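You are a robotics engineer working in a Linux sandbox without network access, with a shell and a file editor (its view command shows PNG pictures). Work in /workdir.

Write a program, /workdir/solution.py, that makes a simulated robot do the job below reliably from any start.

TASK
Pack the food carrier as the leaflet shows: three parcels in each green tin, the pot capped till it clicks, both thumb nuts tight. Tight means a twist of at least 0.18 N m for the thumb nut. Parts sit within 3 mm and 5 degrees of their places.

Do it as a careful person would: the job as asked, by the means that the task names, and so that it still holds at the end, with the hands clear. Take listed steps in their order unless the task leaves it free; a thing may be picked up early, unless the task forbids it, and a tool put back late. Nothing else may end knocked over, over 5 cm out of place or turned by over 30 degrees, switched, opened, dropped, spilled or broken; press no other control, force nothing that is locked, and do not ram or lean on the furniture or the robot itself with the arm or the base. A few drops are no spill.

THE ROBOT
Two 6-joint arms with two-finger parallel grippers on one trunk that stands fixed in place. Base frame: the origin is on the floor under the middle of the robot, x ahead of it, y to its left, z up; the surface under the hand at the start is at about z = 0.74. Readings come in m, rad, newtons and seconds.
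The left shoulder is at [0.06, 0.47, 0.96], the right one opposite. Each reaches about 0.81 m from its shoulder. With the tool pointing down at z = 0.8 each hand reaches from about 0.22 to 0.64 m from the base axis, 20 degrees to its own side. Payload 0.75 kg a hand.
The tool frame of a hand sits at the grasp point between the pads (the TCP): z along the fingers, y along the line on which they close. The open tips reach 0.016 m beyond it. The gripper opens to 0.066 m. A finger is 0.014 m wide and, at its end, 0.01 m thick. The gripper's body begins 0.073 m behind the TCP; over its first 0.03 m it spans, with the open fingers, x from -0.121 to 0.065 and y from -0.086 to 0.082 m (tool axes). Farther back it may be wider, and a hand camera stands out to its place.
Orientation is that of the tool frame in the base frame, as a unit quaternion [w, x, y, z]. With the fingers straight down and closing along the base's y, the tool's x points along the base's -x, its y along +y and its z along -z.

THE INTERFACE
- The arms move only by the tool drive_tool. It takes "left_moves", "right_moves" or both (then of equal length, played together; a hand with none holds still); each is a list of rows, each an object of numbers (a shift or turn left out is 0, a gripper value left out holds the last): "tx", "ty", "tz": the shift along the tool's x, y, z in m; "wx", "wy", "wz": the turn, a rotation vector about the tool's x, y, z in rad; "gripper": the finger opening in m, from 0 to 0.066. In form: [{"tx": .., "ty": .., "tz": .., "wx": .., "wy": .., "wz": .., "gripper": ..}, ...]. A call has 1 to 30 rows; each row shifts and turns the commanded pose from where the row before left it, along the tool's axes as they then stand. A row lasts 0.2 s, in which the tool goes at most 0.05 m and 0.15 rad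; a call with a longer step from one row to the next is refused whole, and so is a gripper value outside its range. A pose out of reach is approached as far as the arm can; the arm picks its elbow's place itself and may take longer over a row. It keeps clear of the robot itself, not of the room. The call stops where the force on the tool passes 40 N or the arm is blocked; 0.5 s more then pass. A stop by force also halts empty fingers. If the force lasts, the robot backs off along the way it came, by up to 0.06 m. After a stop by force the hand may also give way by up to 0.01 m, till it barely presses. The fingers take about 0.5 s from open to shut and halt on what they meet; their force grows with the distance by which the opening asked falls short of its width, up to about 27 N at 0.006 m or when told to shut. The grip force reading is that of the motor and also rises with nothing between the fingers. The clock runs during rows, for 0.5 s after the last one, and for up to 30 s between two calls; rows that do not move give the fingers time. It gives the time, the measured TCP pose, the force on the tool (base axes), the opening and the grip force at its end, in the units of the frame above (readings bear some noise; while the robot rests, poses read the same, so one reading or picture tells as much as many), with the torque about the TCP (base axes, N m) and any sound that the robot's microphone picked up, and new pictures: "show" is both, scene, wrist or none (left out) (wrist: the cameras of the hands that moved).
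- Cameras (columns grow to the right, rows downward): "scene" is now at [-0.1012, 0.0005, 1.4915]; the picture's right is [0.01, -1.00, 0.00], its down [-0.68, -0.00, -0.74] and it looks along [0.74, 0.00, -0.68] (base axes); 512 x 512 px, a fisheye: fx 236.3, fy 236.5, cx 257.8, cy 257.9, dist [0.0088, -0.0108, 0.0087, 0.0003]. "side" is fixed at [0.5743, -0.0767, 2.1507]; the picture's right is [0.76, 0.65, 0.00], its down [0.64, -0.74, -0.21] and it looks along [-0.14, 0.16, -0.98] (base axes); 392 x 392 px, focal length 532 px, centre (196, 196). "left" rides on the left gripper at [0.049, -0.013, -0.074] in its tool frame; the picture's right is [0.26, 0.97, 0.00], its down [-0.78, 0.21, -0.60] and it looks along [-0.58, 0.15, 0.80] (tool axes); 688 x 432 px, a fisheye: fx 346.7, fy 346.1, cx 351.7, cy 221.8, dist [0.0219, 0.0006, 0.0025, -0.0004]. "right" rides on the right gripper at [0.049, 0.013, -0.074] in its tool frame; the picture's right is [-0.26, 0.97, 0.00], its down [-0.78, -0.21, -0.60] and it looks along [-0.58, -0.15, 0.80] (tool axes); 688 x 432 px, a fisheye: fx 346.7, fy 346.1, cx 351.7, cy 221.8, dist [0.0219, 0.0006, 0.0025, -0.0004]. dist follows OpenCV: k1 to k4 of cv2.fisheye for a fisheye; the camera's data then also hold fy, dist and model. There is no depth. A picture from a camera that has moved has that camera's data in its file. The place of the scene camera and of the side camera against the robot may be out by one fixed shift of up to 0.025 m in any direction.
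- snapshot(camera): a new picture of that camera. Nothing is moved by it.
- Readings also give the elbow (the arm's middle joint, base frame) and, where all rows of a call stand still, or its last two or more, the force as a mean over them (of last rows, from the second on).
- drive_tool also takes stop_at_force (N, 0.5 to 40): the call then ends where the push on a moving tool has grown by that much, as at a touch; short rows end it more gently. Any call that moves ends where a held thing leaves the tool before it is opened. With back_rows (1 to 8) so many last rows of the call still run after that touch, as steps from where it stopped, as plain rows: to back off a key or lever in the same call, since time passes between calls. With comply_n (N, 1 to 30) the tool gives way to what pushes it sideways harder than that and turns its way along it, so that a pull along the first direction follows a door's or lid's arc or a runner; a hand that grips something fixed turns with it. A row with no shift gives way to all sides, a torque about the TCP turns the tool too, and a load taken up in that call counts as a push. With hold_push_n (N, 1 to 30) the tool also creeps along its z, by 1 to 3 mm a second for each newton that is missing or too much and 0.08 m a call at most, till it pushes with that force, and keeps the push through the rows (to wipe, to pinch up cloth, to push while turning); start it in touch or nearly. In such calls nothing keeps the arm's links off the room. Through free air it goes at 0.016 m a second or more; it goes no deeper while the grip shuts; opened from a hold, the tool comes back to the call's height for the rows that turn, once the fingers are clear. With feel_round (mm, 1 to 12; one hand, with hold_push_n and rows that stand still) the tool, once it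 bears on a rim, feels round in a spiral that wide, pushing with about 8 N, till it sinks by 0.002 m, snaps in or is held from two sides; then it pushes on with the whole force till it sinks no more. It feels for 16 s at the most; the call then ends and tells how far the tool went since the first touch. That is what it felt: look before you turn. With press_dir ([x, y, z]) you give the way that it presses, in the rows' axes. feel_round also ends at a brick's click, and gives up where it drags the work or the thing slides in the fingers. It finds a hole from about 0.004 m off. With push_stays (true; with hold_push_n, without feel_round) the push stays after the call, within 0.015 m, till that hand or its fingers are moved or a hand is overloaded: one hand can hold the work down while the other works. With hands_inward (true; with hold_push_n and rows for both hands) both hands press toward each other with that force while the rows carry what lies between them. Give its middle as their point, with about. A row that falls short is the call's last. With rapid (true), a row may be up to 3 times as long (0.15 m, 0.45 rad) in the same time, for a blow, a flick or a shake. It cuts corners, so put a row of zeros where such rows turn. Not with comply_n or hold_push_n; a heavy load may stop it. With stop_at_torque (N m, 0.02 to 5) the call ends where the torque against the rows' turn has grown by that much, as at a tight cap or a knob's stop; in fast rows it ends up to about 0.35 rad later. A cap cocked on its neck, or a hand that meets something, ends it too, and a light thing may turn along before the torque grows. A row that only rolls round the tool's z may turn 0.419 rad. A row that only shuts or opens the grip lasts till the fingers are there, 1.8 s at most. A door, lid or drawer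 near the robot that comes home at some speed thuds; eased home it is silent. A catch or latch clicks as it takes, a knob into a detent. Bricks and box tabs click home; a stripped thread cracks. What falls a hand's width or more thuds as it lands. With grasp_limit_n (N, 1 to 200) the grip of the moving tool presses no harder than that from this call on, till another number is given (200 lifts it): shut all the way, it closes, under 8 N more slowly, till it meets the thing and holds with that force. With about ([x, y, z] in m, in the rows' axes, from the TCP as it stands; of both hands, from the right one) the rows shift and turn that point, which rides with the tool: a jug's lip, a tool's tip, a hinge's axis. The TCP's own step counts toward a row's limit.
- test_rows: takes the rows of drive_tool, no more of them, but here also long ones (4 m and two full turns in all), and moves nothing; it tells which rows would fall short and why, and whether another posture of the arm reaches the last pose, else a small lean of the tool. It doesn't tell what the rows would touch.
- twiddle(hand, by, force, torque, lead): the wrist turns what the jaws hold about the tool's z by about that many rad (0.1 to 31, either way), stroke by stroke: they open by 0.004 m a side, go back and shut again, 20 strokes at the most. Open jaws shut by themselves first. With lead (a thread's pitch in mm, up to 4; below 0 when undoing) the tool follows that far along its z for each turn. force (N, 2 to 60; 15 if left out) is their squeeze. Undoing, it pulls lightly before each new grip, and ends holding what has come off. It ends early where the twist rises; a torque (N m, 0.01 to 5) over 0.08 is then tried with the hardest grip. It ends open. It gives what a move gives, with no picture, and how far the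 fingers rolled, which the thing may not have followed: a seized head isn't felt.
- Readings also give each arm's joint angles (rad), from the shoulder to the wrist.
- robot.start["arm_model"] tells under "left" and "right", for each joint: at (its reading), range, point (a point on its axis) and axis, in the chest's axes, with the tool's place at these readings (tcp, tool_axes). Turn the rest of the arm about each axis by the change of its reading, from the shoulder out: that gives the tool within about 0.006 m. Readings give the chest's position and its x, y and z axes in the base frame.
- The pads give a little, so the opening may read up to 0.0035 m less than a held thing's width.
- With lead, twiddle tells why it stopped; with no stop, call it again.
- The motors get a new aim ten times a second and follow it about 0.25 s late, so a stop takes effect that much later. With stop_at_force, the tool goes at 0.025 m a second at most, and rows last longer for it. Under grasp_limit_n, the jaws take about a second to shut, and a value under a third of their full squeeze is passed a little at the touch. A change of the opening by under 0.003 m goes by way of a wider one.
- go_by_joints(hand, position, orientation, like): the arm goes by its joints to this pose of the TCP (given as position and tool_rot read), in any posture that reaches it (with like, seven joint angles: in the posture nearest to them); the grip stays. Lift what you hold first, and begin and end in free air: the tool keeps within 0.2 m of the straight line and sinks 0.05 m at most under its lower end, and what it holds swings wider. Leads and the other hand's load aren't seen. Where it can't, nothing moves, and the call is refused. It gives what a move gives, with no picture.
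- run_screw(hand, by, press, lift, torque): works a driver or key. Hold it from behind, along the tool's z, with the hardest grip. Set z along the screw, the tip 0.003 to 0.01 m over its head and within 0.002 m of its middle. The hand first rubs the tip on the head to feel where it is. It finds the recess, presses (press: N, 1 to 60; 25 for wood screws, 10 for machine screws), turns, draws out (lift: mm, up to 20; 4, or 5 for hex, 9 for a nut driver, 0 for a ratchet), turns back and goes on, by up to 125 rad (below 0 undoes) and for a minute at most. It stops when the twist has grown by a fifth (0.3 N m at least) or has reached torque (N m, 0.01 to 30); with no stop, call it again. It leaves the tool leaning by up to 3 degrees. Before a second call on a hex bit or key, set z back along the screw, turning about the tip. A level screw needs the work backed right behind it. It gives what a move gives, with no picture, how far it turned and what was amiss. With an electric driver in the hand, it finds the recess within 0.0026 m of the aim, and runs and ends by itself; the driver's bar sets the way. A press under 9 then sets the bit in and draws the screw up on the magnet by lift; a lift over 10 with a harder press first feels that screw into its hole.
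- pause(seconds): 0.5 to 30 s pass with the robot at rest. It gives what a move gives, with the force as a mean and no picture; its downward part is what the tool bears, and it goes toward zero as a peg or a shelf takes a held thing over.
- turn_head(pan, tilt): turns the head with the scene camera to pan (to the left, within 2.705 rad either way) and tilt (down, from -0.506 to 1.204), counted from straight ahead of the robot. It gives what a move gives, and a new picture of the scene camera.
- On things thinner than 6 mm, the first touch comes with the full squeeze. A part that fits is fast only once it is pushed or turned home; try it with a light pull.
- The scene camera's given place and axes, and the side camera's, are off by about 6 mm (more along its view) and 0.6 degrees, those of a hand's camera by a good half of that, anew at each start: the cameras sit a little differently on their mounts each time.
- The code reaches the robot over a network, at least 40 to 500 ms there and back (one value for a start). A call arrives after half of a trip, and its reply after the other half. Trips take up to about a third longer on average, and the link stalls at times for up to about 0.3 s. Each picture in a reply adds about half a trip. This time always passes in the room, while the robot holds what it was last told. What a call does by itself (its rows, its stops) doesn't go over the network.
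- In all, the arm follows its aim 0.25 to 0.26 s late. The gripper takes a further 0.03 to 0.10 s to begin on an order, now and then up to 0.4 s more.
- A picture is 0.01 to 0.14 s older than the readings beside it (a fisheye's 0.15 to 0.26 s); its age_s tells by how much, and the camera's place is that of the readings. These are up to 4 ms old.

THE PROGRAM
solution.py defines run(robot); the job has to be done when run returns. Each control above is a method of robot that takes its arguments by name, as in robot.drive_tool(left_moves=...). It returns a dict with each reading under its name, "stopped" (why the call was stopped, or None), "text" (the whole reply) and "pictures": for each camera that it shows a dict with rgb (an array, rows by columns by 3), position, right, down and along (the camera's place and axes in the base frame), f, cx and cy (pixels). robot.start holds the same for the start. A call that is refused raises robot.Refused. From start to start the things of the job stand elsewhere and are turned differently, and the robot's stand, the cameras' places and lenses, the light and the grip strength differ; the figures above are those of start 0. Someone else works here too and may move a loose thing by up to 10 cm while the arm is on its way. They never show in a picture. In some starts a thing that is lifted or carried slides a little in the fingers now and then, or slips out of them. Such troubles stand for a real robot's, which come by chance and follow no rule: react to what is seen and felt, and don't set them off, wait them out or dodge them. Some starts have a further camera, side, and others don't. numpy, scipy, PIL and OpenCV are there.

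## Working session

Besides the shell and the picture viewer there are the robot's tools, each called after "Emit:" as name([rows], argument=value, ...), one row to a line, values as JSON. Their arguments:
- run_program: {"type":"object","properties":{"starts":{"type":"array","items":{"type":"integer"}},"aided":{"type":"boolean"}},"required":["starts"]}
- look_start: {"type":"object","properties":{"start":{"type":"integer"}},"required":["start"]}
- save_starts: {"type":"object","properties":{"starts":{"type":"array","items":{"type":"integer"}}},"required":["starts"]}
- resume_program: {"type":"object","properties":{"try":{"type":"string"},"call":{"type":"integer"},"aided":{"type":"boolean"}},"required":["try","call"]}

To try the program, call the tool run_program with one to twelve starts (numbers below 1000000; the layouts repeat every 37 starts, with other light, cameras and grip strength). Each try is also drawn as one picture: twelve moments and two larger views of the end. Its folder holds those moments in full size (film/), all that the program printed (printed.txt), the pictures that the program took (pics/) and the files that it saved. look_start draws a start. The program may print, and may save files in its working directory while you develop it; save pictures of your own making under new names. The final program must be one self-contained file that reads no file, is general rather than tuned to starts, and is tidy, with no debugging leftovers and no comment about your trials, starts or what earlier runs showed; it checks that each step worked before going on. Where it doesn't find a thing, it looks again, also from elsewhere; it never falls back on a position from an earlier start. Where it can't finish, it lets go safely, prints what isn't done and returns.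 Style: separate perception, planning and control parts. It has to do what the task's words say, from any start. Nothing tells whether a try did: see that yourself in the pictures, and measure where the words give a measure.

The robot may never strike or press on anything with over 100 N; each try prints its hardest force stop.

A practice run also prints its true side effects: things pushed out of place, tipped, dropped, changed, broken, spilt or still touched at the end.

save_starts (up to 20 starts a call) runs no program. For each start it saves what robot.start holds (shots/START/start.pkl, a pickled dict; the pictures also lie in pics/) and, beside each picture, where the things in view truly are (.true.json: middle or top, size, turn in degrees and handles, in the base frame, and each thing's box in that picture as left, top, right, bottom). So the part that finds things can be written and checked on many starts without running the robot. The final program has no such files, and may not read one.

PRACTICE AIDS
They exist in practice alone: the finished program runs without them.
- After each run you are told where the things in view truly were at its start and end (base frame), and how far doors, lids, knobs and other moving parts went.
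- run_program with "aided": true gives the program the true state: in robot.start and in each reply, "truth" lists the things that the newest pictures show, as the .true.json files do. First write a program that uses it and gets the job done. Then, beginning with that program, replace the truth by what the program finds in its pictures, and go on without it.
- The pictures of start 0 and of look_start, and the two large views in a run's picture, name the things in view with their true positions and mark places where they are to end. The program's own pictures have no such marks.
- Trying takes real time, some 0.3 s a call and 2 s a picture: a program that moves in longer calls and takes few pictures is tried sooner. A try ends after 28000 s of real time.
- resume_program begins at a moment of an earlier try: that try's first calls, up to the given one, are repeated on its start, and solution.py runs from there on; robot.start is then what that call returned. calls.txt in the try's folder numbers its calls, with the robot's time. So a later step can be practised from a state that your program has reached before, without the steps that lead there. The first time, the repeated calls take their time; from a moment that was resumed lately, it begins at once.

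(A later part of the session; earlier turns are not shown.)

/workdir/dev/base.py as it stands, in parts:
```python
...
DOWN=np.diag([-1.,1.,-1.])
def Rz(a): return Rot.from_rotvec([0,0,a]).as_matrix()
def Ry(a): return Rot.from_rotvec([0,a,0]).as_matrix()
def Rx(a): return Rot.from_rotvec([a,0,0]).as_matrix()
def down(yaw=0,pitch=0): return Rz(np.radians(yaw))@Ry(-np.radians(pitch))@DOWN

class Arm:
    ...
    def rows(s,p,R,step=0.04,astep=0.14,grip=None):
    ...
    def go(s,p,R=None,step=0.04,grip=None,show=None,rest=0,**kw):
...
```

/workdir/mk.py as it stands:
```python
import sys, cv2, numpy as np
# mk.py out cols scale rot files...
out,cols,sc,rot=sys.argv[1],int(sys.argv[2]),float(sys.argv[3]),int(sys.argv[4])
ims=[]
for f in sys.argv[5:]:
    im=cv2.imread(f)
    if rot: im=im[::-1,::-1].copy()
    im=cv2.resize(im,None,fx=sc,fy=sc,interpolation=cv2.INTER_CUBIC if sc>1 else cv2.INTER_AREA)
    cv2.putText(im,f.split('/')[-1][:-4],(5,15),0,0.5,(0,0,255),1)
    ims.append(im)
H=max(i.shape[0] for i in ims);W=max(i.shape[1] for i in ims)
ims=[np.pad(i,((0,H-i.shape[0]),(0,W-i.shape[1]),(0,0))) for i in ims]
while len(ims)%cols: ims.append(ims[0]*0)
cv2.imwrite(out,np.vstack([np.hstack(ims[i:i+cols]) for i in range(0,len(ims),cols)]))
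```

```bash
cd /workdir; cat > dev/log.py <<'E'
class Logged:
    """development wrapper: records all calls"""
    def __init__(s,robot):
        s._r=robot; s.start=robot.start; s.Refused=robot.Refused; s.log=[('start',{},robot.start)]; s.notes=[]
    def __getattr__(s,name):
        f=getattr(s._r,name)
        def g(**kw):
            r=f(**kw); s.log.append((name,kw,r)); return r
        return g
    def dump(s):
        import pickle
        out=[]
        for n,k,r in s.log:
            r=dict(r)
            if r.get('pictures'):
                r['pictures']={c:dict(p,rgb=cv2.imencode('.png',np.ascontiguousarray(p['rgb']))[1].tobytes()) for c,p in r['pictures'].items()}
            out.append((n,k,r))
        pickle.dump((out,s.notes),open('log.pkl','wb'))
E
cat > dev/e2.py <<'E'
def run(robot):
    robot=Logged(robot)
    try: body(robot)
    finally: robot.dump()
def body(robot):
    L=Arm(robot,'left'); R=Arm(robot,'right')
    rng=np.random.default_rng(1)
    R.go([0.3,-0.4,1.0],down(0))
    def cal(A,p,yaw,pitch=0,roll=0):
        Rm=Rz(np.radians(yaw))@Ry(-np.radians(pitch))@Rx(np.radians(roll))@DOWN
        A.go(p,Rm,rest=3,show='wrist'); robot.notes.append((len(robot.log)-1,A.name,A.p.copy(),A.R.copy()))
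    for p,yaw,pi,ro in [([0.35,0.35,1.05],0,0,0),([0.35,0.2,1.05],0,0,0),([0.3,0.05,1.0],0,0,0),([0.3,0.05,1.0],-40,0,0),([0.3,0.05,0.9],-60,0,0),([0.3,0.05,0.9],20,0,0),
        ([0.42,0.1,0.92],0,0,0),([0.42,0.25,0.95],30,0,0),([0.42,0.25,0.95],70,0,0),([0.42,0.25,0.95],-80,0,0),([0.42,0.35,0.95],-40,0,0),([0.42,0.35,0.95],-20,-25,0),([0.42,0.35,0.95],0,20,0),
        ([0.3,0.5,0.95],-30,0,0),([0.3,0.5,0.95],-70,0,0),([0.3,0.5,0.88],-50,0,0),([0.5,0.55,0.88],-70,0,0),([0.5,0.55,0.98],-90,0,0),([0.3,0.3,0.95],0,0,20),([0.3,0.3,0.95],0,0,-20),([0.25,0.3,0.93],0,0,0),([0.3,0.3,1.0],0,-20,0),([0.35,0.35,1.05],0,0,0)]:
        cal(L,p,yaw,pi,ro)
    L.go([0.3,0.45,1.0],down(0))
    for p,yaw,pi,ro in [([0.35,-0.25,1.05],0,0,0),([0.35,-0.1,1.05],0,0,0),([0.3,0.0,1.0],0,0,0),([0.3,0.0,1.0],40,0,0),([0.3,0.0,0.9],60,0,0),([0.3,0.0,0.9],-20,0,0),
        ([0.42,-0.1,0.92],0,0,0),([0.42,-0.2,0.95],30,0,0),([0.42,-0.2,0.95],80,0,0),([0.5,-0.2,0.9],90,0,0),([0.42,-0.25,0.95],40,-25,0),([0.42,-0.25,0.95],40,20,0),
        ([0.3,-0.2,0.95],20,0,20),([0.3,-0.2,0.95],20,0,-20),([0.25,-0.2,0.88],30,0,0),([0.35,-0.25,1.05],0,0,0)]:
        cal(R,p,yaw,pi,ro)
    # look at the left gripper with the right camera and the head
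    R.go([0.33,-0.12,1.0],down(90,50),rest=2)
    for yaw in (0,-45,-90,-135):
        L.go([0.33,0.16,0.98],down(yaw),rest=2)
        robot.snapshot(camera='right')
    robot.snapshot(camera='scene')
    L.go([0.33,0.16,0.98],down(-90),rest=4,grip=0.0,show='wrist')
    robot.snapshot(camera='right')
    for g in (0.01,0.025,0.048):
        L.go([0.33,0.16,0.98],down(-90),rest=4,grip=g,show='wrist')
    print(L.last['text'])
E
cat dev/base.py dev/log.py dev/e2.py > solution.py
```

```text
(no output)
```

Emit:
run_program(starts=[0], aided=true)

```text
start 0: the program ran to its end; ended at 121 s after 56 calls; force stops 0; side effects: none; picture: runs/005_start0/film.png
truly, at the start (base frame, m): carrier frame middle [0.296, 0.281, 0.809], turned -85.0 degrees; ribbed tin middle [0.272, 0.543, 0.759], turned -92.0 degrees; steamed leaf parcel middle [0.254, 0.042, 0.753], turned -117.0 degrees; steamed leaf parcel middle [0.344, 0.043, 0.753], turned 21.0 degrees; steamed leaf parcel middle [0.514, -0.208, 0.749], turned 55.0 degrees; ribbed tin middle [0.51, 0.54, 0.759], turned -168.0 degrees; steamed leaf parcel middle [0.433, -0.254, 0.749], turned -77.0 degrees; steamed leaf parcel middle [0.262, -0.232, 0.749], turned -134.0 degrees; steamed leaf parcel middle [0.523, -0.105, 0.749], turned 131.0 degrees; sauce tin middle [0.464, 0.313, 0.759], turned -90.0 degrees; chilli paste pot middle [0.617, -0.115, 0.753], turned -65.0 degrees; carrier lid middle [0.486, 0.075, 0.762], turned -90.0 degrees; pot cap middle [0.315, -0.14, 0.745], turned -17.0 degrees; thumb nut middle [0.412, -0.138, 0.748], turned 94.0 degrees; thumb nut middle [0.442, -0.092, 0.748], turned -108.0 degrees; parcel tray middle [0.293, 0.043, 0.745], turned -95.0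 degrees
truly, at the end (base frame, m): carrier frame middle [0.296, 0.281, 0.809], turned -85.0 degrees; ribbed tin middle [0.272, 0.543, 0.759], turned -92.0 degrees; steamed leaf parcel middle [0.254, 0.042, 0.753], turned -117.0 degrees; steamed leaf parcel middle [0.344, 0.043, 0.753], turned 21.0 degrees; steamed leaf parcel middle [0.514, -0.208, 0.749], turned 55.0 degrees; ribbed tin middle [0.51, 0.54, 0.759], turned -168.0 degrees; steamed leaf parcel middle [0.433, -0.254, 0.749], turned -77.0 degrees; steamed leaf parcel middle [0.262, -0.232, 0.749], turned -134.0 degrees; steamed leaf parcel middle [0.523, -0.105, 0.749], turned 131.0 degrees; sauce tin middle [0.464, 0.313, 0.759], turned -90.0 degrees; chilli paste pot middle [0.617, -0.115, 0.753], turned -65.0 degrees; carrier lid middle [0.486, 0.075, 0.762], turned -90.0 degrees; pot cap middle [0.315, -0.14, 0.745], turned -17.0 degrees; thumb nut middle [0.412, -0.138, 0.748], turned 94.0 degrees; thumb nut middle [0.442, -0.092, 0.748], turned -108.0 degrees; parcel tray middle [0.293, 0.043, 0.745], turned -95.0 degrees
-3.4] deg [0.1 0.9 0.1] F [9.9, 6.9, 0.1] w 0.066 stop None t 88.9
right cmd [ 0.3  -0.2   0.95] err mm [ 1.   1.  -2.1] deg [0.2 0.  0.1] F [8.2, 6.9, -1.6] w 0.066 stop None t 91.2
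right cmd [ 0.3  -0.2   0.95] err mm [-1.8 -0.3  2.4] deg [ 0.9 -0.2  0.2] F [-4.3, -8.7, -1.9] w 0.066 stop None t 93.6
right cmd [ 0.25 -0.2   0.88] err mm [ 0.   1.3 -1.2] deg [-0.2 -0.1 -0.1] F [4.1, 7.3, -0.7] w 0.066 stop None t 95.6
right cmd [ 0.35 -0.25  1.05] err mm [-2.3 -1.8 -0.5] deg [0.6 0.  0. ] F [-8.4, -5.8, -5.6] w 0.066 stop None t 98.1
right cmd [ 0.33 -0.12  1.  ] err mm [ 0.1 -0.9  3.3] deg [ 0.4 -0.4  0. ] F [-4.0, -1.9, 1.8] w 0.066 stop None t 101.8
left cmd [0.33 0.16 0.98] err mm [-0.3  1.6  0.6] deg [ 0.3 -0.3 -0.1] F [-7.3, 8.4, -3.1] w 0.0658 stop None t 104.5
left cmd [0.33 0.16 0.98] err mm [ 1.2  1.1 -0.1] deg [ 0.4 -0.4  0.4] F [0.4, -1.2, 1.8] w 0.0658 stop None t 107.0
left cmd [0.33 0.16 0.98] err mm [ 0.4  1.2 -0.5] deg [ 0.5 -0.2  0.2] F [-1.8, 2.6, 0.9] w 0.0658 stop None t 109.5
left cmd [0.33 0.16 0.98] err mm [ 1.3  1.2 -0.2] deg [ 0.5 -0.4  0.6] F [-3.3, 3.8, -1.2] w 0.0658 stop None t 112.0
left cmd [0.33 0.16 0.98] err mm [ 1.3  0.7 -0.3] deg [ 0.4 -0.4 -0.2] F [-0.7, 0.7, 1.3] w 0.0 stop None t 115.2
left cmd [0.33 0.16 0.98] err mm [ 1.   1.1 -0.5] deg [ 0.5 -0.2  0.1] F [-4.9, 7.2, -1.6] w 0.01 stop None t 117.4
left cmd [0.33 0.16 0.98] err mm [ 1.6  0.4 -0.6] deg [ 0.2 -0.4  0.2] F [3.0, -2.3, 2.3] w 0.0249 stop None t 119.1
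left cmd [0.33 0.16 0.98] err mm [ 1.1  1.  -0.6] deg [ 0.5 -0.3  0.1] F [-4.2, 4.2, -2.5] w 0.0483 stop None t 121.1
time_s: 121.1
left_position: [0.3311, 0.161, 0.9794]
left_tool_rot: [-0.001, 0.707, 0.708, 0.005]
left_force: [-4.2, 4.2, -2.5]
left_mean force: [-2.72, 3.32, -1.59]
left_wrist_torque: [-0.27, -0.18, 0.02]
left_grip_width: 0.0483
left_finger_force: 0.0
left_joint angles: [0.855, 0.202, 0.0, 1.58, -0.01, 1.365, -0.712]
left_elbow: [0.1413, 0.3807, 1.245]
right_position: [0.3302, -0.121, 1.0026]
right_tool_rot: [-0.302, 0.64, -0.64, -0.3]
right_force: [-1.2, -2.0, 1.5]
right_mean force: [-2.03, -1.07, 1.36]
right_wrist_torque: [0.0, -0.08, -0.09]
right_grip_width: 0.066
right_finger_force: 0.0
right_joint angles: [0.627, 0.01, 0.0, 2.007, 1.023, 0.817, -1.567]
right_elbow: [0.1115, -0.4329, 1.2603]
left joints allow a turn about the tool's z of: [2.269, -3.665]
chest position: [0.0001, 0.0, 0.9599]
chest axes: [[1.0, 0.0, 0.0], [0.0, 1.0, 0.0], [0.0, 0.0, 1.0]]
head pan, tilt: [0.005, 0.745]
```

```bash
cd /workdir; ls -la runs/005_start0 ; ls runs/005_start0/pics | grep png | tail -14; P=runs/005_start0/pics; python3 mk.py v/a.png 2 1.2 1 $(ls $P/*right.png | tail -5) $(ls $P/*scene.png | tail -1); python3 mk.py v/b.png 2 1.2 1 $(ls $P/*left.png | tail -4)
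```

```text
total 21544
drwxr-xr-x 4 agent agent     4096 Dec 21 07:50 .
drwxr-xr-x 5 agent agent     4096 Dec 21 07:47 ..
-rw-r--r-- 1 agent agent     1166 Jan  1  1970 calls.txt
drwxr-xr-x 2 agent agent     4096 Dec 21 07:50 film
-rw-r--r-- 1 agent agent   994666 Jan  1  1970 film.png
-rw-r--r-- 1 agent agent 21028782 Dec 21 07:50 log.pkl
drwxr-xr-x 2 agent agent     4096 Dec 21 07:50 pics
-rw-r--r-- 1 agent agent     6723 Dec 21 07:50 printed.txt
-rw-r--r-- 1 agent agent     4784 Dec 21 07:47 solution.py
051_right.png
052_right.png
053_right.png
055_right.png
059_right.png
061_right.png
064_right.png
066_right.png
067_scene.png
068_left.png
069_right.png
070_left.png
071_left.png
073_left.png
```

View /workdir/v/a.png

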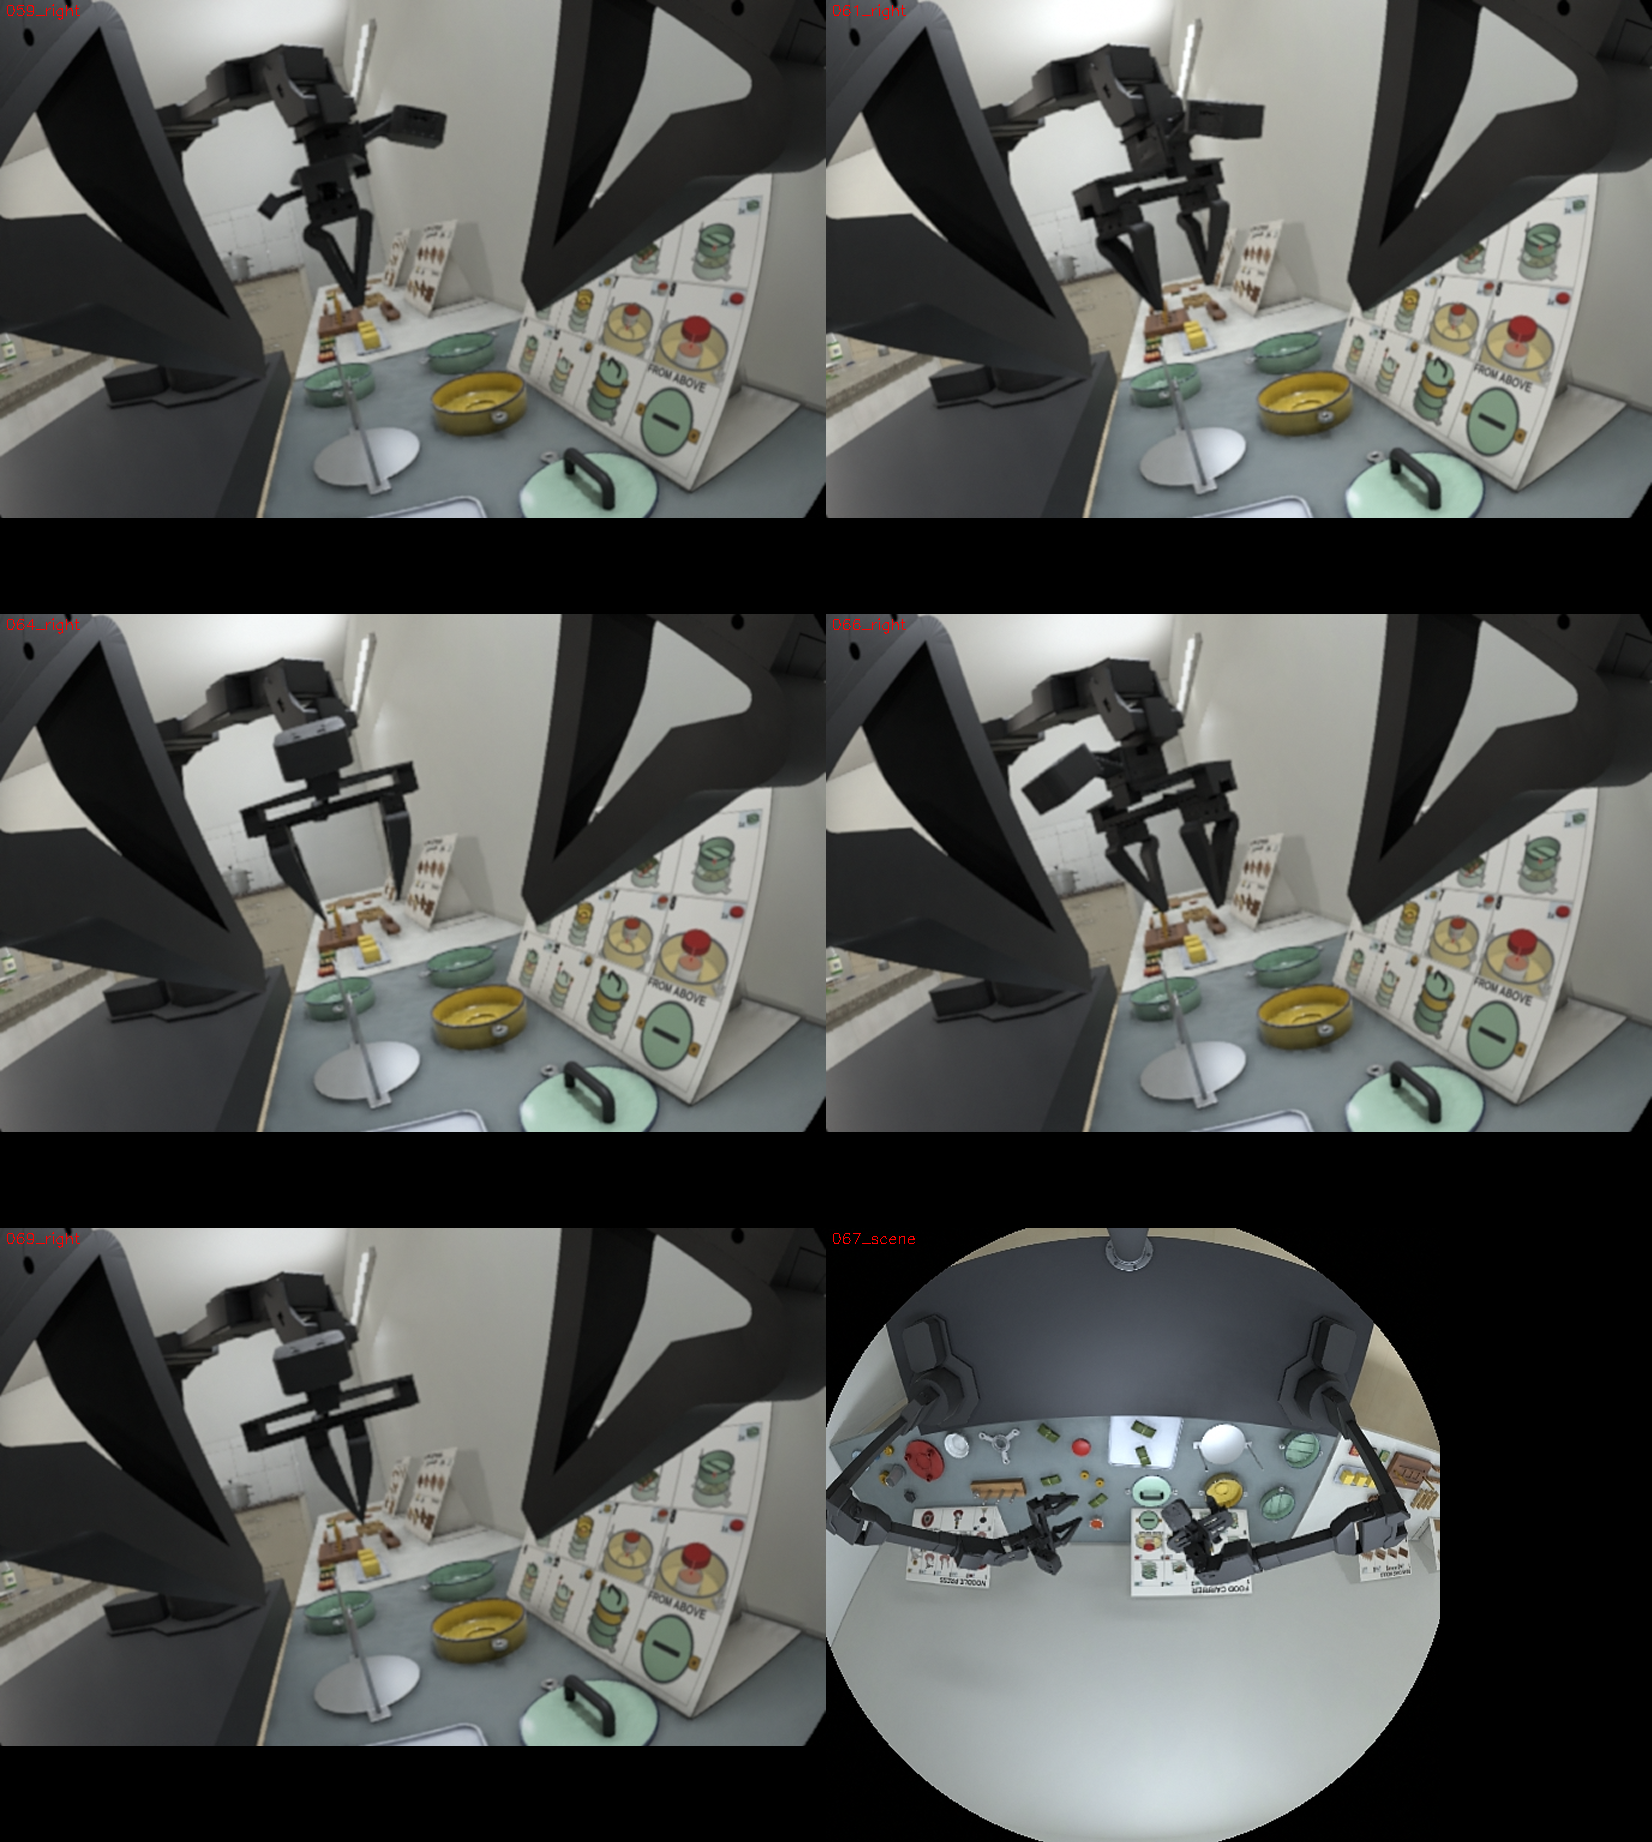

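View /workdir/v/b.png

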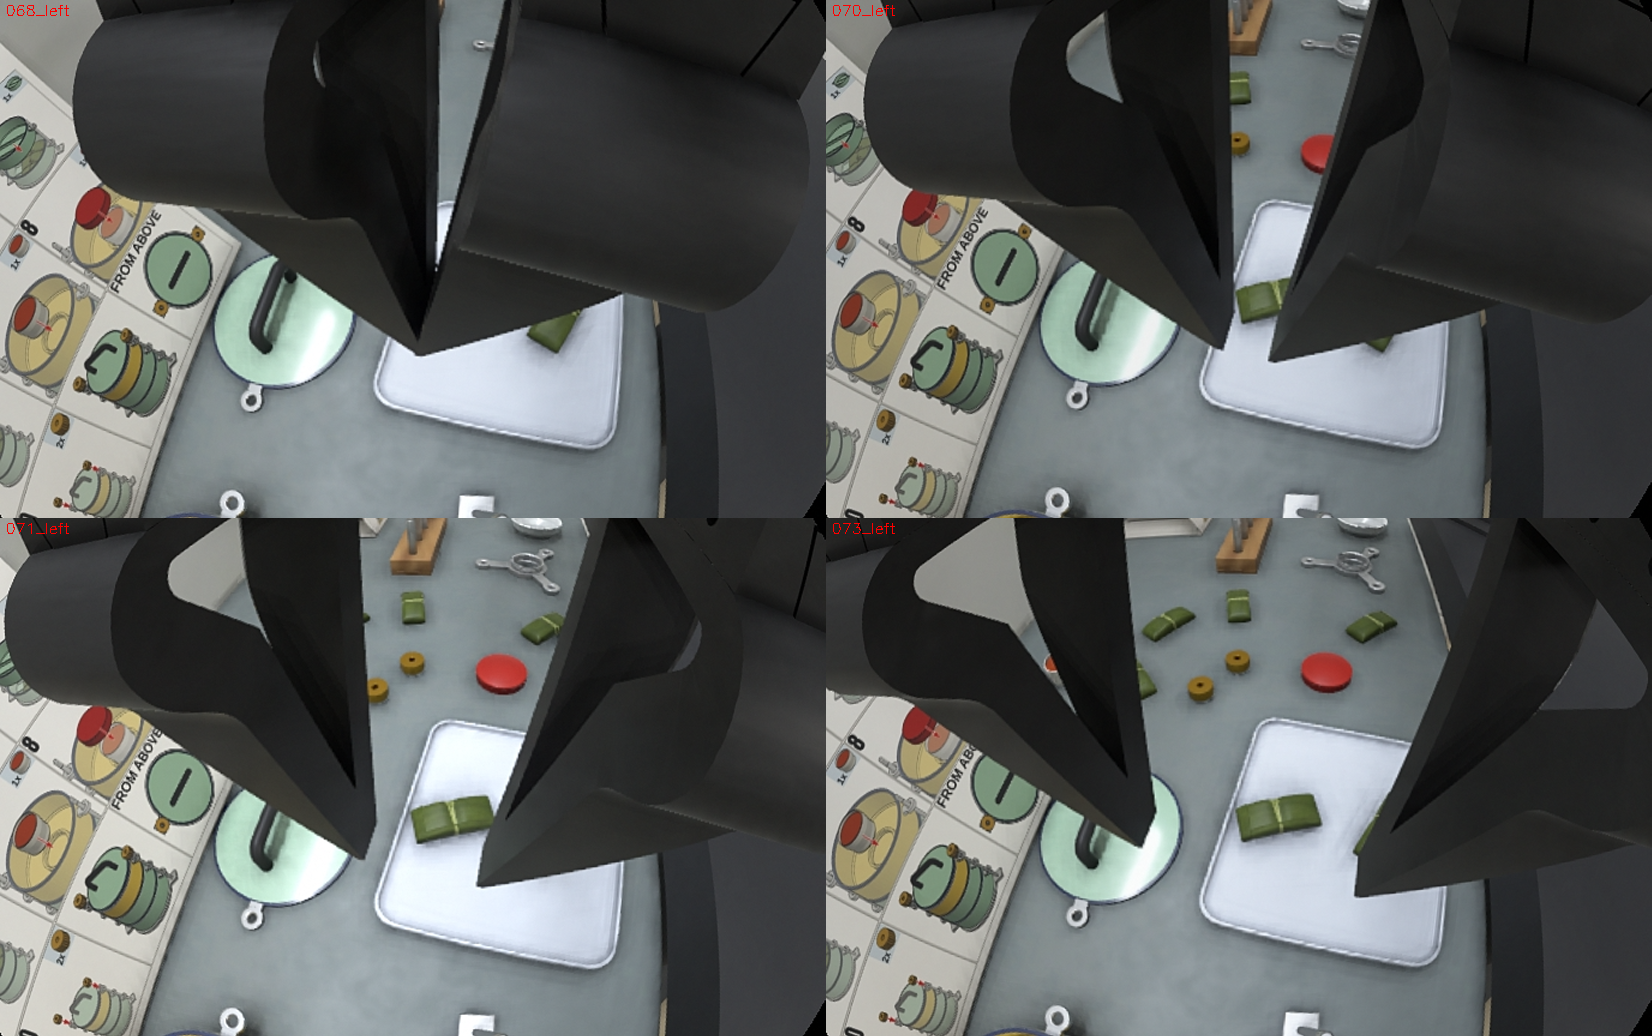

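```bash
cd /workdir; cat > dev/util.py <<'E'
import pickle, cv2, numpy as np
from scipy.spatial.transform import Rotation as Rot
np.set_printoptions(precision=4,suppress=True,linewidth=200)
def qR(q): return Rot.from_quat([q[1],q[2],q[3],q[0]]).as_matrix()
def load(run):
    log,notes=pickle.load(open(f'/workdir/runs/{run}/log.pkl','rb'))
    for n,k,r in log:
        for c,p in (r.get('pictures') or {}).items():
            p['rgb']=cv2.imdecode(np.frombuffer(p['rgb'],np.uint8),1)
    return log,notes
def camR(p):
    M=np.array([p['right'],p['down'],p['along']],float).T
    u,_,v=np.linalg.svd(M); return u@v
def proj_c(p,X):
    r=np.hypot(X[...,0],X[...,1])+1e-12; th=np.arctan2(r,X[...,2]); k=p['dist']; t2=th*th
    d=th*(1+t2*(k[0]+t2*(k[1]+t2*(k[2]+t2*k[3]))))
    return np.stack([p['cx']+p['f']*d*X[...,0]/r,p['cy']+p['fy']*d*X[...,1]/r],-1)
def rays_c(p,uv):
    uv=np.asarray(uv,float)
    x=(uv[...,0]-p['cx'])/p['f']; y=(uv[...,1]-p['cy'])/p['fy']; d=np.hypot(x,y)+1e-12; th=d.copy(); k=p['dist']
    for _ in range(8):
        t2=th*th; th=d/(1+t2*(k[0]+t2*(k[1]+t2*(k[2]+t2*k[3]))))
    s=np.sin(th)/d
    return np.stack([x*s,y*s,np.cos(th)],-1)
E
cat > dev/sfm.py <<'E'
import sys; sys.path.insert(0,'/workdir/dev')
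from util import *
from scipy.optimize import least_squares
from scipy.sparse import lil_matrix
run=sys.argv[1]
log,notes=load(run)
views=[]
for i,h,cp,cR in notes:
    r=log[i][2]; p=r['pictures'][h]
    views.append(dict(h=h,r=r,p=p,R=camR(p),t=np.array(p['position']),cp=cp,cR=cR))
masks={}
for h in ('left','right'):
    st=np.array([v['p']['rgb'].max(2) for v in views if v['h']==h])
    m=(np.percentile(st,80,axis=0)<75).astype(np.uint8); m=cv2.dilate(m,np.ones((11,11),np.uint8)); masks[h]=255*(1-m)
    cv2.imwrite(f'/workdir/v/mask_{h}.png',masks[h])
sift=cv2.SIFT_create(nfeatures=2500,contrastThreshold=0.02)
for v in views:
    g=cv2.cvtColor(v['p']['rgb'],cv2.COLOR_RGB2GRAY)
    kp,de=sift.detectAndCompute(g,masks[v['h']])
    v['uv']=np.array([k.pt for k in kp])-0.25; v['de']=np.sqrt(de/de.sum(1,keepdims=True)); v['ray']=rays_c(v['p'],v['uv'])
    v['sz']=np.array([k.size for k in kp])
bf=cv2.BFMatcher()
par={}
def find(a):
    while par.setdefault(a,a)!=a: a=par[a]
    return a
for i,a in enumerate(views):
    for j in range(i+1,len(views)):
        b=views[j]
        m=[(x.queryIdx,x.trainIdx) for x,y in bf.knnMatch(a['de'],b['de'],k=2) if x.distance<0.72*y.distance]
        if len(m)<15: continue
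        m=np.array(m); m=m[(a['sz'][m[:,0]]<10)&(b['sz'][m[:,1]]<10)]
        if len(m)<15: continue
        ra=a['ray'][m[:,0]]; rb=b['ray'][m[:,1]]
        E,inl=cv2.findEssentialMat(ra[:,:2]/ra[:,2:],rb[:,:2]/rb[:,2:],np.eye(3),cv2.RANSAC,0.999,0.003)
        if inl is None or inl.sum()<12: continue
        for x,y in m[inl.ravel()>0]: par[find((i,x))]=find((j,y))
tr={}
for k in list(par): tr.setdefault(find(k),[]).append(k)
tracks=[t for t in tr.values() if len(t)>=3 and len({i for i,_ in t})==len(t)]
def tri(t):
    A=np.zeros((3,3));b=np.zeros(3)
    for i,k in t:
        d=views[i]['R']@views[i]['ray'][k]; M=np.eye(3)-np.outer(d,d); A+=M; b+=M@views[i]['t']
    return np.linalg.solve(A+1e-6*np.eye(3),b+1e-6*np.array([.6,.1,.8])),np.linalg.eigvalsh(A)[0]
T=[];X=[]
for t in tracks:
    x,e=tri(t)
    if e>0.01 and 0.1<x[0]<1.1 and abs(x[1])<1.2 and 0.65<x[2]<1.2: T.append(t);X.append(x)
X=np.array(X); print(len(T),'tracks')
ci=np.array([i for t in T for i,k in t]); pi=np.array([n for n,t in enumerate(T) for _ in t]); uv=np.array([views[i]['uv'][k] for t in T for i,k in t])
print(np.bincount(ci,minlength=len(views)))
R0=np.array([v['R'] for v in views]); t0=np.array([v['t'] for v in views]); nv=len(views); P=views[0]['p']
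def unpack(x):
    c=x[:nv*6].reshape(nv,6); return Rot.from_rotvec(c[:,:3]).as_matrix()@R0,t0+c[:,3:],x[nv*6:].reshape(-1,3),c
w=np.ones(len(ci))
def res(x):
    R,t,X,c=unpack(x)
    e=(proj_c(P,np.einsum('nij,ni->nj',R[ci],X[pi]-t[ci]))-uv)*w[:,None]
    return np.r_[e.ravel(),(c/np.array([.3,.3,.3,.05,.05,.05])).ravel()]
import scipy.sparse as sp, scipy.sparse.linalg as spl
x=np.r_[np.zeros(nv*6),X.ravel()]
def jac(x):
    r0=res(x); rows=[];cols=[];vals=[]; n=len(ci)
    for k in range(9):
        d=np.zeros_like(x)
        if k<6: d[k:nv*6:6]=1e-6; col=ci*6+k
        else: d[nv*6+k-6::3]=1e-6; col=nv*6+pi*3+k-6
        g=(res(x+d)-r0)/1e-6
        rows.append(np.arange(2*n)); cols.append(np.repeat(col,2)); vals.append(g[:2*n])
        if k<6: rows.append(2*n+np.arange(nv)*6+k); cols.append(np.arange(nv)*6+k); vals.append(g[2*n+k::6])
    return sp.csr_matrix((np.concatenate(vals),(np.concatenate(rows),np.concatenate(cols))),shape=(len(r0),len(x))),r0
for it in range(50):
    w[:]=1; e=np.linalg.norm(res(x)[:2*len(ci)].reshape(-1,2),axis=1)
    s=max(0.6,20*0.8**it); w[:]=1/np.sqrt(1+(e/s)**2)
    if it>25: w[e>3]=1e-3
    J,r=jac(x); H=(J.T@J).tocsc()
    x=x-spl.spsolve(H+sp.eye(len(x))*(100 if it<20 else 3),J.T@r)
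print(np.median(e),np.mean(e<1.5))
R,t,X,c=unpack(x)
for v,Ri,ti,cc,k in zip(views,R,t,c,range(nv)):
    v['Rt']=Ri;v['tt']=ti; v['n']=int(((ci==k)&(e<1.5)).sum())
    print(k,v['h'],v['n'],np.round(np.degrees(cc[:3]),2),np.round(cc[3:]*1e3,1),v['r'][v['h']+'_joint angles'])
    for key in ('de','ray','sz'): del v[key]
pickle.dump((views,X,ci,pi,uv,e),open(f'/workdir/runs/{run}/sfm.pkl','wb'))
E
time python3 dev/sfm.py 005_start0
```

```text
909 tracks
[222 311 189 167  79 180 149 181  69 149 217 111 217 132  64  50  24  51 169 226 175 125 209  65  49 152 213 103  44  34  60  89  31  42  69 104  48  37  65]
0.24774886736340723 0.8933847141939627
0 left 206 [ 4.75 -1.16 -1.73] [-1.8  5.8 -4.1] [0.389, -0.14, 0.0, 1.768, -0.002, 1.52, 0.389]
1 left 282 [ 3.73 -2.5  -1.55] [ 0.   4.4 -4.9] [0.754, 0.119, 0.0, 1.461, -0.007, 1.562, 0.754]
2 left 158 [ 2.81 -3.34 -1.45] [ 0.1  0.9 -5.8] [1.052, 0.452, 0.0, 1.143, -0.012, 1.553, 1.049]
3 left 146 [ 2.51 -3.76 -1.49] [ 3.9 -4.3 -4.1] [1.052, 0.452, 0.0, 1.143, -0.01, 1.553, 0.356]
4 left 69 [ 2.16 -3.69 -2.72] [ 3.7 -8.4 -3.2] [1.051, 0.506, 0.0, 1.374, -0.012, 1.257, 0.01]
5 left 167 [ 2.62 -2.62 -2.7 ] [-3.8  2.5 -4.3] [1.051, 0.511, 0.0, 1.375, -0.016, 1.258, 1.405]
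6 left 137 [ 3.59 -2.89 -2.24] [-3.   2.9 -7.6] [0.801, 0.606, 0.0, 1.145, -0.009, 1.393, 0.81]
7 left 168 [ 4.11 -1.25 -2.81] [-7.6  6.2 -6.8] [0.548, 0.281, 0.0, 1.593, -0.003, 1.285, 1.073]
8 left 61 [ 3.61 -0.75 -2.9 ] [-14.2   4.9  -6.2] [0.548, 0.276, 0.0, 1.599, -0.005, 1.281, 1.766]
9 left 129 [ 3.47 -2.5  -2.81] [ 0.8 -8.6 -3. ] [0.548, 0.274, 0.0, 1.599, -0.007, 1.283, -0.84]
10 left 209 [ 4.32 -1.25 -2.98] [ 1.  -0.6 -3.6] [0.321, 0.141, 0.0, 1.775, 0.0, 1.236, -0.382]
11 left 103 [ 4.07 -1.09 -2.92] [-4.8  2.9 -7.7] [0.33, 0.407, 0.0, 1.431, -0.016, 1.737, -0.026]
12 left 206 [ 4.58 -1.03 -3.04] [-1.3  4.7 -1.3] [0.389, -0.044, 0.0, 2.053, -0.173, 0.824, 0.487]
13 left 123 [ 4.68  0.27 -3.02] [-4.8  3.2 -2.3] [-0.122, -0.309, 0.0, 2.272, 0.009, 1.176, -0.644]
14 left 56 [ 4.1   0.19 -3.08] [-3.7 -3.4 -0.4] [-0.127, -0.309, 0.0, 2.274, 0.01, 1.176, -1.353]
15 left 42 [ 3.62  0.94 -4.18] [ 0.2 -0.1  1.7] [-0.124, -0.185, 0.0, 2.416, 0.01, 0.902, -1.004]
16 left 19 [ 4.33 -0.68 -2.83] [-9.4 -4.9 -3.4] [-0.182, 0.41, 0.0, 1.609, 0.01, 1.117, -1.405]
17 left 44 [ 4.08  0.24 -2.35] [-5.6 -8.1 -3.9] [-0.182, 0.333, 0.0, 1.422, 0.009, 1.407, -1.749]
18 left 162 [ 3.46 -1.84 -3.19] [0.7 5.  1.4] [0.777, 0.009, 0.0, 1.981, -0.255, 1.403, 0.853]
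19 left 211 [ 4.16 -1.29 -3.43] [-3.8  3.6 -8.2] [0.403, -0.223, 0.0, 2.236, 0.37, 1.025, 0.227]
20 left 163 [ 3.47 -1.93 -3.41] [-0.4  4.2 -2.2] [0.731, -0.243, 0.0, 2.269, -0.009, 1.098, 0.737]
21 left 114 [ 3.95 -1.5  -2.8 ] [-4.2  5.2 -7.5] [0.508, -0.002, 0.0, 1.813, 0.161, 1.627, 0.497]
22 left 197 [ 4.7  -1.12 -1.85] [-1.7  5.9 -4.3] [0.393, -0.14, 0.0, 1.784, 0.0, 1.522, 0.398]
23 right 55 [-0.43  1.58 -0.3 ] [ 5.5 -2.3  4.8] [0.648, 0.002, 0.0, 1.6, 0.007, 1.536, 0.646]
24 right 34 [-0.53  1.78 -0.16] [ 5.4 -4.7  6.1] [0.908, 0.389, 0.0, 1.052, 0.002, 1.696, 0.904]
25 right 125 [-0.87  1.62 -0.18] [ 3.2 -4.9  5.8] [1.105, 0.646, 0.0, 0.799, -0.002, 1.695, 1.101]
26 right 188 [-0.69  1.42 -0.06] [ 3.5 -2.8  5.7] [1.1, 0.648, 0.0, 0.792, 0.0, 1.698, 0.405]
27 right 87 [-0.61  1.56 -0.28] [ 1.5 -1.3  7.4] [1.098, 0.668, 0.0, 1.077, -0.002, 1.386, 0.061]
28 right 36 [-0.76  2.06 -0.26] [ 2.1 -6.9  6.8] [1.098, 0.672, 0.0, 1.084, -0.003, 1.382, 1.447]
29 right 31 [-0.56  2.02 -0.48] [ 4.  -2.4  5. ] [0.796, 0.627, 0.0, 1.141, 0.003, 1.398, 0.796]
30 right 53 [-0.62  1.66 -0.51] [4.7 1.1 5.8] [0.637, 0.367, 0.0, 1.456, 0.009, 1.335, 0.115]
31 right 75 [-0.13  1.58 -0.43] [2.8 2.  4.5] [0.639, 0.363, 0.0, 1.459, 0.007, 1.332, -0.752]
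32 right 24 [-0.2   1.64 -0.45] [1.6 3.7 4. ] [0.548, 0.618, 0.0, 1.185, 0.009, 1.339, -1.018]
33 right 31 [-0.85  0.3  -0.27] [-0.6  1.4  2.5] [0.572, 0.578, 0.0, 1.183, -0.047, 1.826, -0.14]
34 right 56 [-0.15  1.79 -0.59] [4.9 1.4 7.5] [0.517, 0.075, 0.0, 1.906, 0.098, 0.833, -0.237]
35 right 90 [-0.49  1.81 -0.24] [ 4.8 -0.4  6.2] [0.661, 0.009, 0.0, 1.988, 0.386, 1.065, 0.134]
36 right 40 [-0.68  1.34 -0.77] [ 5.9 -2.3  7.3] [0.997, 0.182, 0.0, 1.74, -0.274, 1.428, 0.712]
37 right 25 [-0.72  1.49 -0.59] [ 4.3 -2.9  7. ] [0.963, 0.094, 0.0, 2.098, -0.003, 0.951, 0.443]
38 right 51 [-0.45  1.67 -0.32] [ 6.2 -2.4  5.3] [0.644, 0.002, 0.0, 1.604, 0.007, 1.531, 0.642]
real	2m26.546s
user	2m34.061s
sys	0m2.996s
```

```bash
cd /workdir; cat > dev/kin.py <<'E'
import sys; sys.path.insert(0,'/workdir/dev')
from util import *
from scipy.optimize import least_squares
log,notes=load('005_start0')
am=log[0][2]['arm_model']; chest=np.array([0,0,0.96])
def fk(m,q):
    R=np.eye(3); t=np.zeros(3); P=[];A=[]
    for j in (0,1,3,4,5,6):
        a=np.array(m['axis'][j]);a=a/np.linalg.norm(a); p=np.array(m['point'][j])+chest
        P.append(R@p+t);A.append(R@a)
        Q=Rot.from_rotvec(a*(q[j]-m['at'][j])).as_matrix()
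        t=R@(p-Q@p)+t; R=R@Q
    return R@(np.array(m['tcp'])+chest)+t, R@np.array(m['tool_axes']).T, np.array(P),np.array(A)
if __name__=='__main__':
  for h in ('left','right'):
    m=am[h]
    p,R,P,A=fk(m,np.zeros(7)); print(h,p,R,P,A,sep='\n')
    for i,hh,cp,cR in notes:
        if hh!=h: continue
        r=log[i][2]; q=np.array(r[h+'_joint angles']); p,R,P,A=fk(m,q)
        Rm=qR(r[h+'_tool_rot']); pm=np.array(r[h+'_position'])
        pic=r['pictures'][h]
        J=np.r_[np.cross(A,p-P).T,A.T]
        dq=np.linalg.solve(J,np.r_[cp-pm,Rot.from_matrix(cR@Rm.T).as_rotvec()])
        tau=J.T@np.r_[r[h+'_mean force'],r[h+'_wrist_torque']]
        print(np.round((p-pm)*1e3,1),np.round(np.degrees(Rot.from_matrix(R@Rm.T).as_rotvec()),2),'cam',np.round(1e3*Rm.T@(pic['position']-pm),1),'dq',np.round(dq*1e3,1),'tau',np.round(tau,2))
E
python3 dev/kin.py
```

```text
left
[0.1195 0.4701 1.7597]
[[ 1.      0.0007 -0.0009]
 [-0.0008  1.      0.    ]
 [ 0.001  -0.      1.    ]]
[[0.06   0.47   0.9119]
 [0.06   0.47   0.96  ]
 [0.1195 0.4701 1.26  ]
 [0.1195 0.47   1.46  ]
 [0.1195 0.47   1.56  ]
 [0.1196 0.47   1.6647]]
[[ 0.      0.     -1.    ]
 [ 0.      1.      0.    ]
 [ 0.      1.      0.    ]
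 [ 0.0001 -0.0001 -1.    ]
 [-0.0001  1.     -0.    ]
 [ 0.0001 -0.     -1.    ]]
[-0.3  0.   0.3] [ 0.02 -0.1  -0.07] cam [ 47.5 -13.3 -74.6] dq [  4.2 -10.9   5.5   1.4  -1.6   2.1] tau [-0.06 -0.08 -3.14  0.07 -1.84  0.01]
[ 0.1  0.1 -0.3] [-0.15  0.03  0.04] cam [ 47.6 -13.3 -74.3] dq [ -6.    4.6 -10.7   9.9   5.   -6.1] tau [0.05 0.85 3.41 0.14 1.78 0.  ]
[ 0.1 -0.3  0.2] [-0.03 -0.12 -0.02] cam [ 47.4 -13.3 -74.8] dq [ 0.4 -3.  -6.2 11.2  1.8  2.1] tau [ 0.27  1.51  4.15  0.24  2.63 -0.03]
[-0.4 -0.3 -0. ] [-0.04 -0.02 -0.07] cam [ 47.3 -12.7 -74.7] dq [ 0.7 -3.  -5.6 10.4  2.3 -3.6] tau [-0.15  1.29  3.37 -0.08  2.03  0.03]
[ 0.1  0.3 -0.2] [ 0.1   0.04 -0.06] cam [ 47.6 -12.1 -74.8] dq [ 0.5  5.4  0.3 11.8  1.6 -7.6] tau [-0.01 -1.79 -1.26  0.14  0.09  0.06]
[0.6 0.  0.3] [-0.12 -0.16  0.01] cam [ 47.4 -13.5 -74.8] dq [-0.1 -2.   1.5 15.4 -4.9 -5.4] tau [-0.13 -0.87 -0.11 -0.07  0.51  0.01]
[ 0.   0.2 -0.6] [0.11 0.02 0.01] cam [ 47.4 -13.5 -74.7] dq [ -1.8   6.2 -11.5   8.6   5.1 -11.4] tau [-0.2   1.38  4.3  -0.15  2.84  0.01]
[-0.2 -0.   0. ] [-0.08  0.04 -0.05] cam [ 47.7 -13.7 -74.8] dq [ -0.  -23.1   7.7   5.4  -1.7  -3.9] tau [-0.1  -0.12 -3.87  0.05 -2.51 -0.  ]
[-0.3  0.3 -0.1] [ 0.11 -0.01 -0.05] cam [ 48.8 -14.  -75. ] dq [  1.1 -18.5   2.5   4.    2.4   3.5] tau [-0.03  0.96 -2.37 -0.12 -2.34 -0.03]
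[-0.3  0.3 -0.3] [0.01 0.18 0.02] cam [ 48.2 -11.9 -74.8] dq [  0.  -14.8   0.8   8.    2.9  -9.2] tau [ 0.04  0.95 -1.03 -0.06 -1.27  0.  ]
[-0.1  0.2  0.1] [-0.04 -0.02  0.01] cam [ 47.4 -12.4 -74.8] dq [  0.2 -15.5  11.4   0.3  -5.9   4.3] tau [ 0.12  0.07 -3.75 -0.07 -2.36 -0.03]
[ 0.1  0.3 -0.1] [0.07 0.08 0.  ] cam [ 47.7 -12.7 -75.4] dq [-3.6  6.6 -3.8  5.7  2.7  3.2] tau [ 0.15  0.54  3.25 -0.05  1.72  0.01]
[-0.3 -0.2 -0.3] [ 0.   -0.07 -0.07] cam [ 47.4 -13.3 -74.1] dq [  2.4 -12.1   5.5  -5.6  -1.7   3.3] tau [ 0.    0.33 -3.04 -0.11 -1.69  0.04]
[0.2 0.2 0.1] [-0.05 -0.01 -0.01] cam [ 47.1 -12.5 -74.7] dq [-3.3 -2.8  0.2 -8.5  5.9 -6.1] tau [-0.11 -0.21 -2.77  0.1  -1.81  0.05]
[ 0.3 -0.1 -0.1] [ 0.08 -0.01 -0.09] cam [ 47.6 -11.9 -74.5] dq [  4.9  -2.7  -1.3 -12.3   4.5   7.7] tau [ 0.04 -0.06 -2.36 -0.07 -1.48 -0.02]
[-0.1  0.  -0.3] [-0.02 -0.01  0.03] cam [ 47.3 -12.4 -74.7] dq [ -0.1  10.9  -1.  -10.3  -0.8   7.1] tau [-0.07 -1.04 -1.36  0.03  0.1   0.01]
[-0.   1.   0.6] [ 0.03 -0.1   0.02] cam [ 47.8 -11.8 -74.8] dq [  0.3   9.  -10.8 -11.1   6.    1.6] tau [ 0.04  0.81  3.42 -0.12  1.83 -0.05]
[ 0.1 -0.1  0. ] [-0.02 -0.    0.03] cam [ 48.2 -11.7 -74.7] dq [  2.5 -13.6 -15.5  -9.4   8.8  -1.4] tau [-0.09  2.34  1.22  0.06 -0.51  0.05]
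[-0.1  0.3 -0.3] [ 0.    0.04 -0.11] cam [ 47.4 -12.6 -74.8] dq [ 4.3  5.3 -6.7  7.1  6.6 -2.8] tau [-0.39  0.54  3.    0.2   1.23 -0.01]
[0.1 0.  0.1] [-0.09 -0.05  0.13] cam [ 47.7 -13.7 -74.6] dq [-3.1 -8.5  6.9  9.8 -3.5 -8.2] tau [-0.42  0.05 -3.03  0.21 -1.64 -0.05]
[0.5 0.  0.3] [ 0.01 -0.08  0.04] cam [ 47.1 -13.4 -74.6] dq [-1.7  6.3  7.1  8.6  3.9 -7.5] tau [-0.18 -1.05 -1.47  0.02 -0.61  0.05]
[ 0.1 -0.3  0.5] [-0.15 -0.1  -0.05] cam [ 48.  -13.2 -75.2] dq [ -4.1   5.4  -4.9   6.9   8.9 -10.2] tau [ 0.22  0.05  2.45 -0.3   1.1   0.04]
[ 0.1 -0.   0.3] [-0.03 -0.02 -0.12] cam [ 47.4 -13.1 -74.9] dq [ -0.8  -9.4 -12.2   0.6  -2.6  -8.9] tau [-0.08  1.76  1.25  0.08  0.03  0.03]
right
[ 0.1196 -0.47    1.7597]
[[ 1.     -0.0008 -0.0006]
 [ 0.0007  1.     -0.0001]
 [ 0.0007 -0.      1.    ]]
[[ 0.06   -0.47    0.912 ]
 [ 0.06   -0.47    0.96  ]
 [ 0.1195 -0.47    1.2599]
 [ 0.1196 -0.47    1.46  ]
 [ 0.1196 -0.4701  1.56  ]
 [ 0.1196 -0.47    1.6647]]
[[ 0.      0.      1.    ]
 [ 0.      1.      0.    ]
 [ 0.      1.     -0.    ]
 [ 0.0001 -0.      1.    ]
 [ 0.      1.      0.    ]
 [ 0.0001 -0.0001  1.    ]]
[-0.3  0.6 -0. ] [0.1  0.04 0.06] cam [ 47.7  12.8 -74.6] dq [  1.6  13.5 -13.9  -4.8   4.    1.7] tau [ 0.03  0.68  3.27  0.07  1.6  -0.06]
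[-0.3  0.6  0.2] [0.04 0.   0.08] cam [ 47.5  13.3 -74.2] dq [ -1.   14.7 -10.3  -0.9  -0.    0.8] tau [ 0.05  1.45  4.05  0.09  2.58 -0.05]
[-0.   0.4 -0.1] [ 0.03  0.04 -0.06] cam [ 47.5  13.3 -74.3] dq [ -6.5  11.9 -15.7   3.6   5.6  -2.1] tau [ 0.19  2.26  4.88  0.17  3.67 -0.03]
[ 0.  -0.1 -0.1] [ 0.06 -0.06  0.04] cam [ 47.7  12.4 -74. ] dq [-1.4  6.7 -2.7 -0.1 -1.1 -6.1] tau [0.11 1.81 4.07 0.03 3.25 0.02]
[ 0.1 -0.1  0.5] [ 0.04 -0.01  0.06] cam [ 47.6  12.2 -74.5] dq [  0.2   3.3  15.3   2.2  -8.1 -11.8] tau [-0.2  -2.08 -1.73 -0.01 -0.3   0.02]
[ 0.2 -0.2  0.4] [ 0.01 -0.04  0.03] cam [ 47.8  13.4 -74.6] dq [ 0.3 -1.1  9.5  3.3 -5.3 -0.9] tau [ 0.03 -1.13 -1.41  0.09 -0.55 -0.01]
[ 0.2 -0.1 -0.7] [-0.08 -0.09  0.04] cam [ 47.5  13.  -74.3] dq [  3.3 -16.2  -5.5  -4.5  -2.3   2.2] tau [-0.1   2.72  1.31 -0.03 -0.35 -0.03]
[-0.  -0.6 -0.9] [ 0.01 -0.01 -0.06] cam [ 47.9  12.4 -74.2] dq [  5.4 -17.8  10.   -8.7  -8.3   3.9] tau [-0.01 -0.17 -4.19 -0.06 -2.83  0.  ]
[ 0.3 -0.6  0.2] [ 0.01 -0.02 -0.06] cam [ 48.2  11.7 -74.6] dq [  3.3 -14.    3.4  -7.5  -1.9  -1.6] tau [-0.19  0.3  -2.96 -0.01 -2.41  0.03]
[-0.2 -0.7 -0.1] [-0.03  0.12 -0.03] cam [ 48.3  11.8 -74.5] dq [  1.3   8.6 -11.1  -9.    4.5  -3.7] tau [-0.14  1.66  4.46  0.06  2.77  0.06]
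[ 0.2 -0.1 -0.3] [-0.03  0.05  0.11] cam [ 47.9  12.5 -74.8] dq [  1.3 -15.8  -2.2  -8.3   7.   10. ] tau [ 0.24  0.7  -2.54 -0.07 -2.76  0.01]
[-0.7  0.2 -0.1] [0.04 0.04 0.08] cam [ 47.7  12.4 -74.1] dq [  3.6 -12.1   5.9 -13.7  -7.6  11. ] tau [ 0.08  0.3  -3.35  0.08 -1.96 -0.04]
[ 0.1 -0.1  0. ] [ 0.    0.01 -0.03] cam [ 47.7  12.8 -74.4] dq [ 1.5 -6.5 -0.7 -6.1  7.3  9.1] tau [-0.75  0.12 -3.44  0.14 -2.58 -0.06]
[-0.1  0.1  0.1] [-0.09  0.04  0.07] cam [ 47.6  12.4 -74.5] dq [ -0.9  16.  -10.9  -5.    9.6   1.3] tau [-0.47  0.69  3.28  0.44  1.59 -0.01]
[-0.5  0.2 -0.2] [ 0.09 -0.05 -0.06] cam [ 47.7  12.9 -74.4] dq [-4.1 -6.9  4.4  3.7 -0.1 -7.9] tau [ 0.21  0.06 -2.92 -0.05 -1.82 -0.06]
[ 0.1 -0.4 -0. ] [-0.1  -0.01  0.05] cam [ 47.6  13.1 -74.4] dq [  4.6  13.6 -18.   -8.   10.4   5. ] tau [-0.02  0.66  3.24 -0.11  1.6  -0.01]
```

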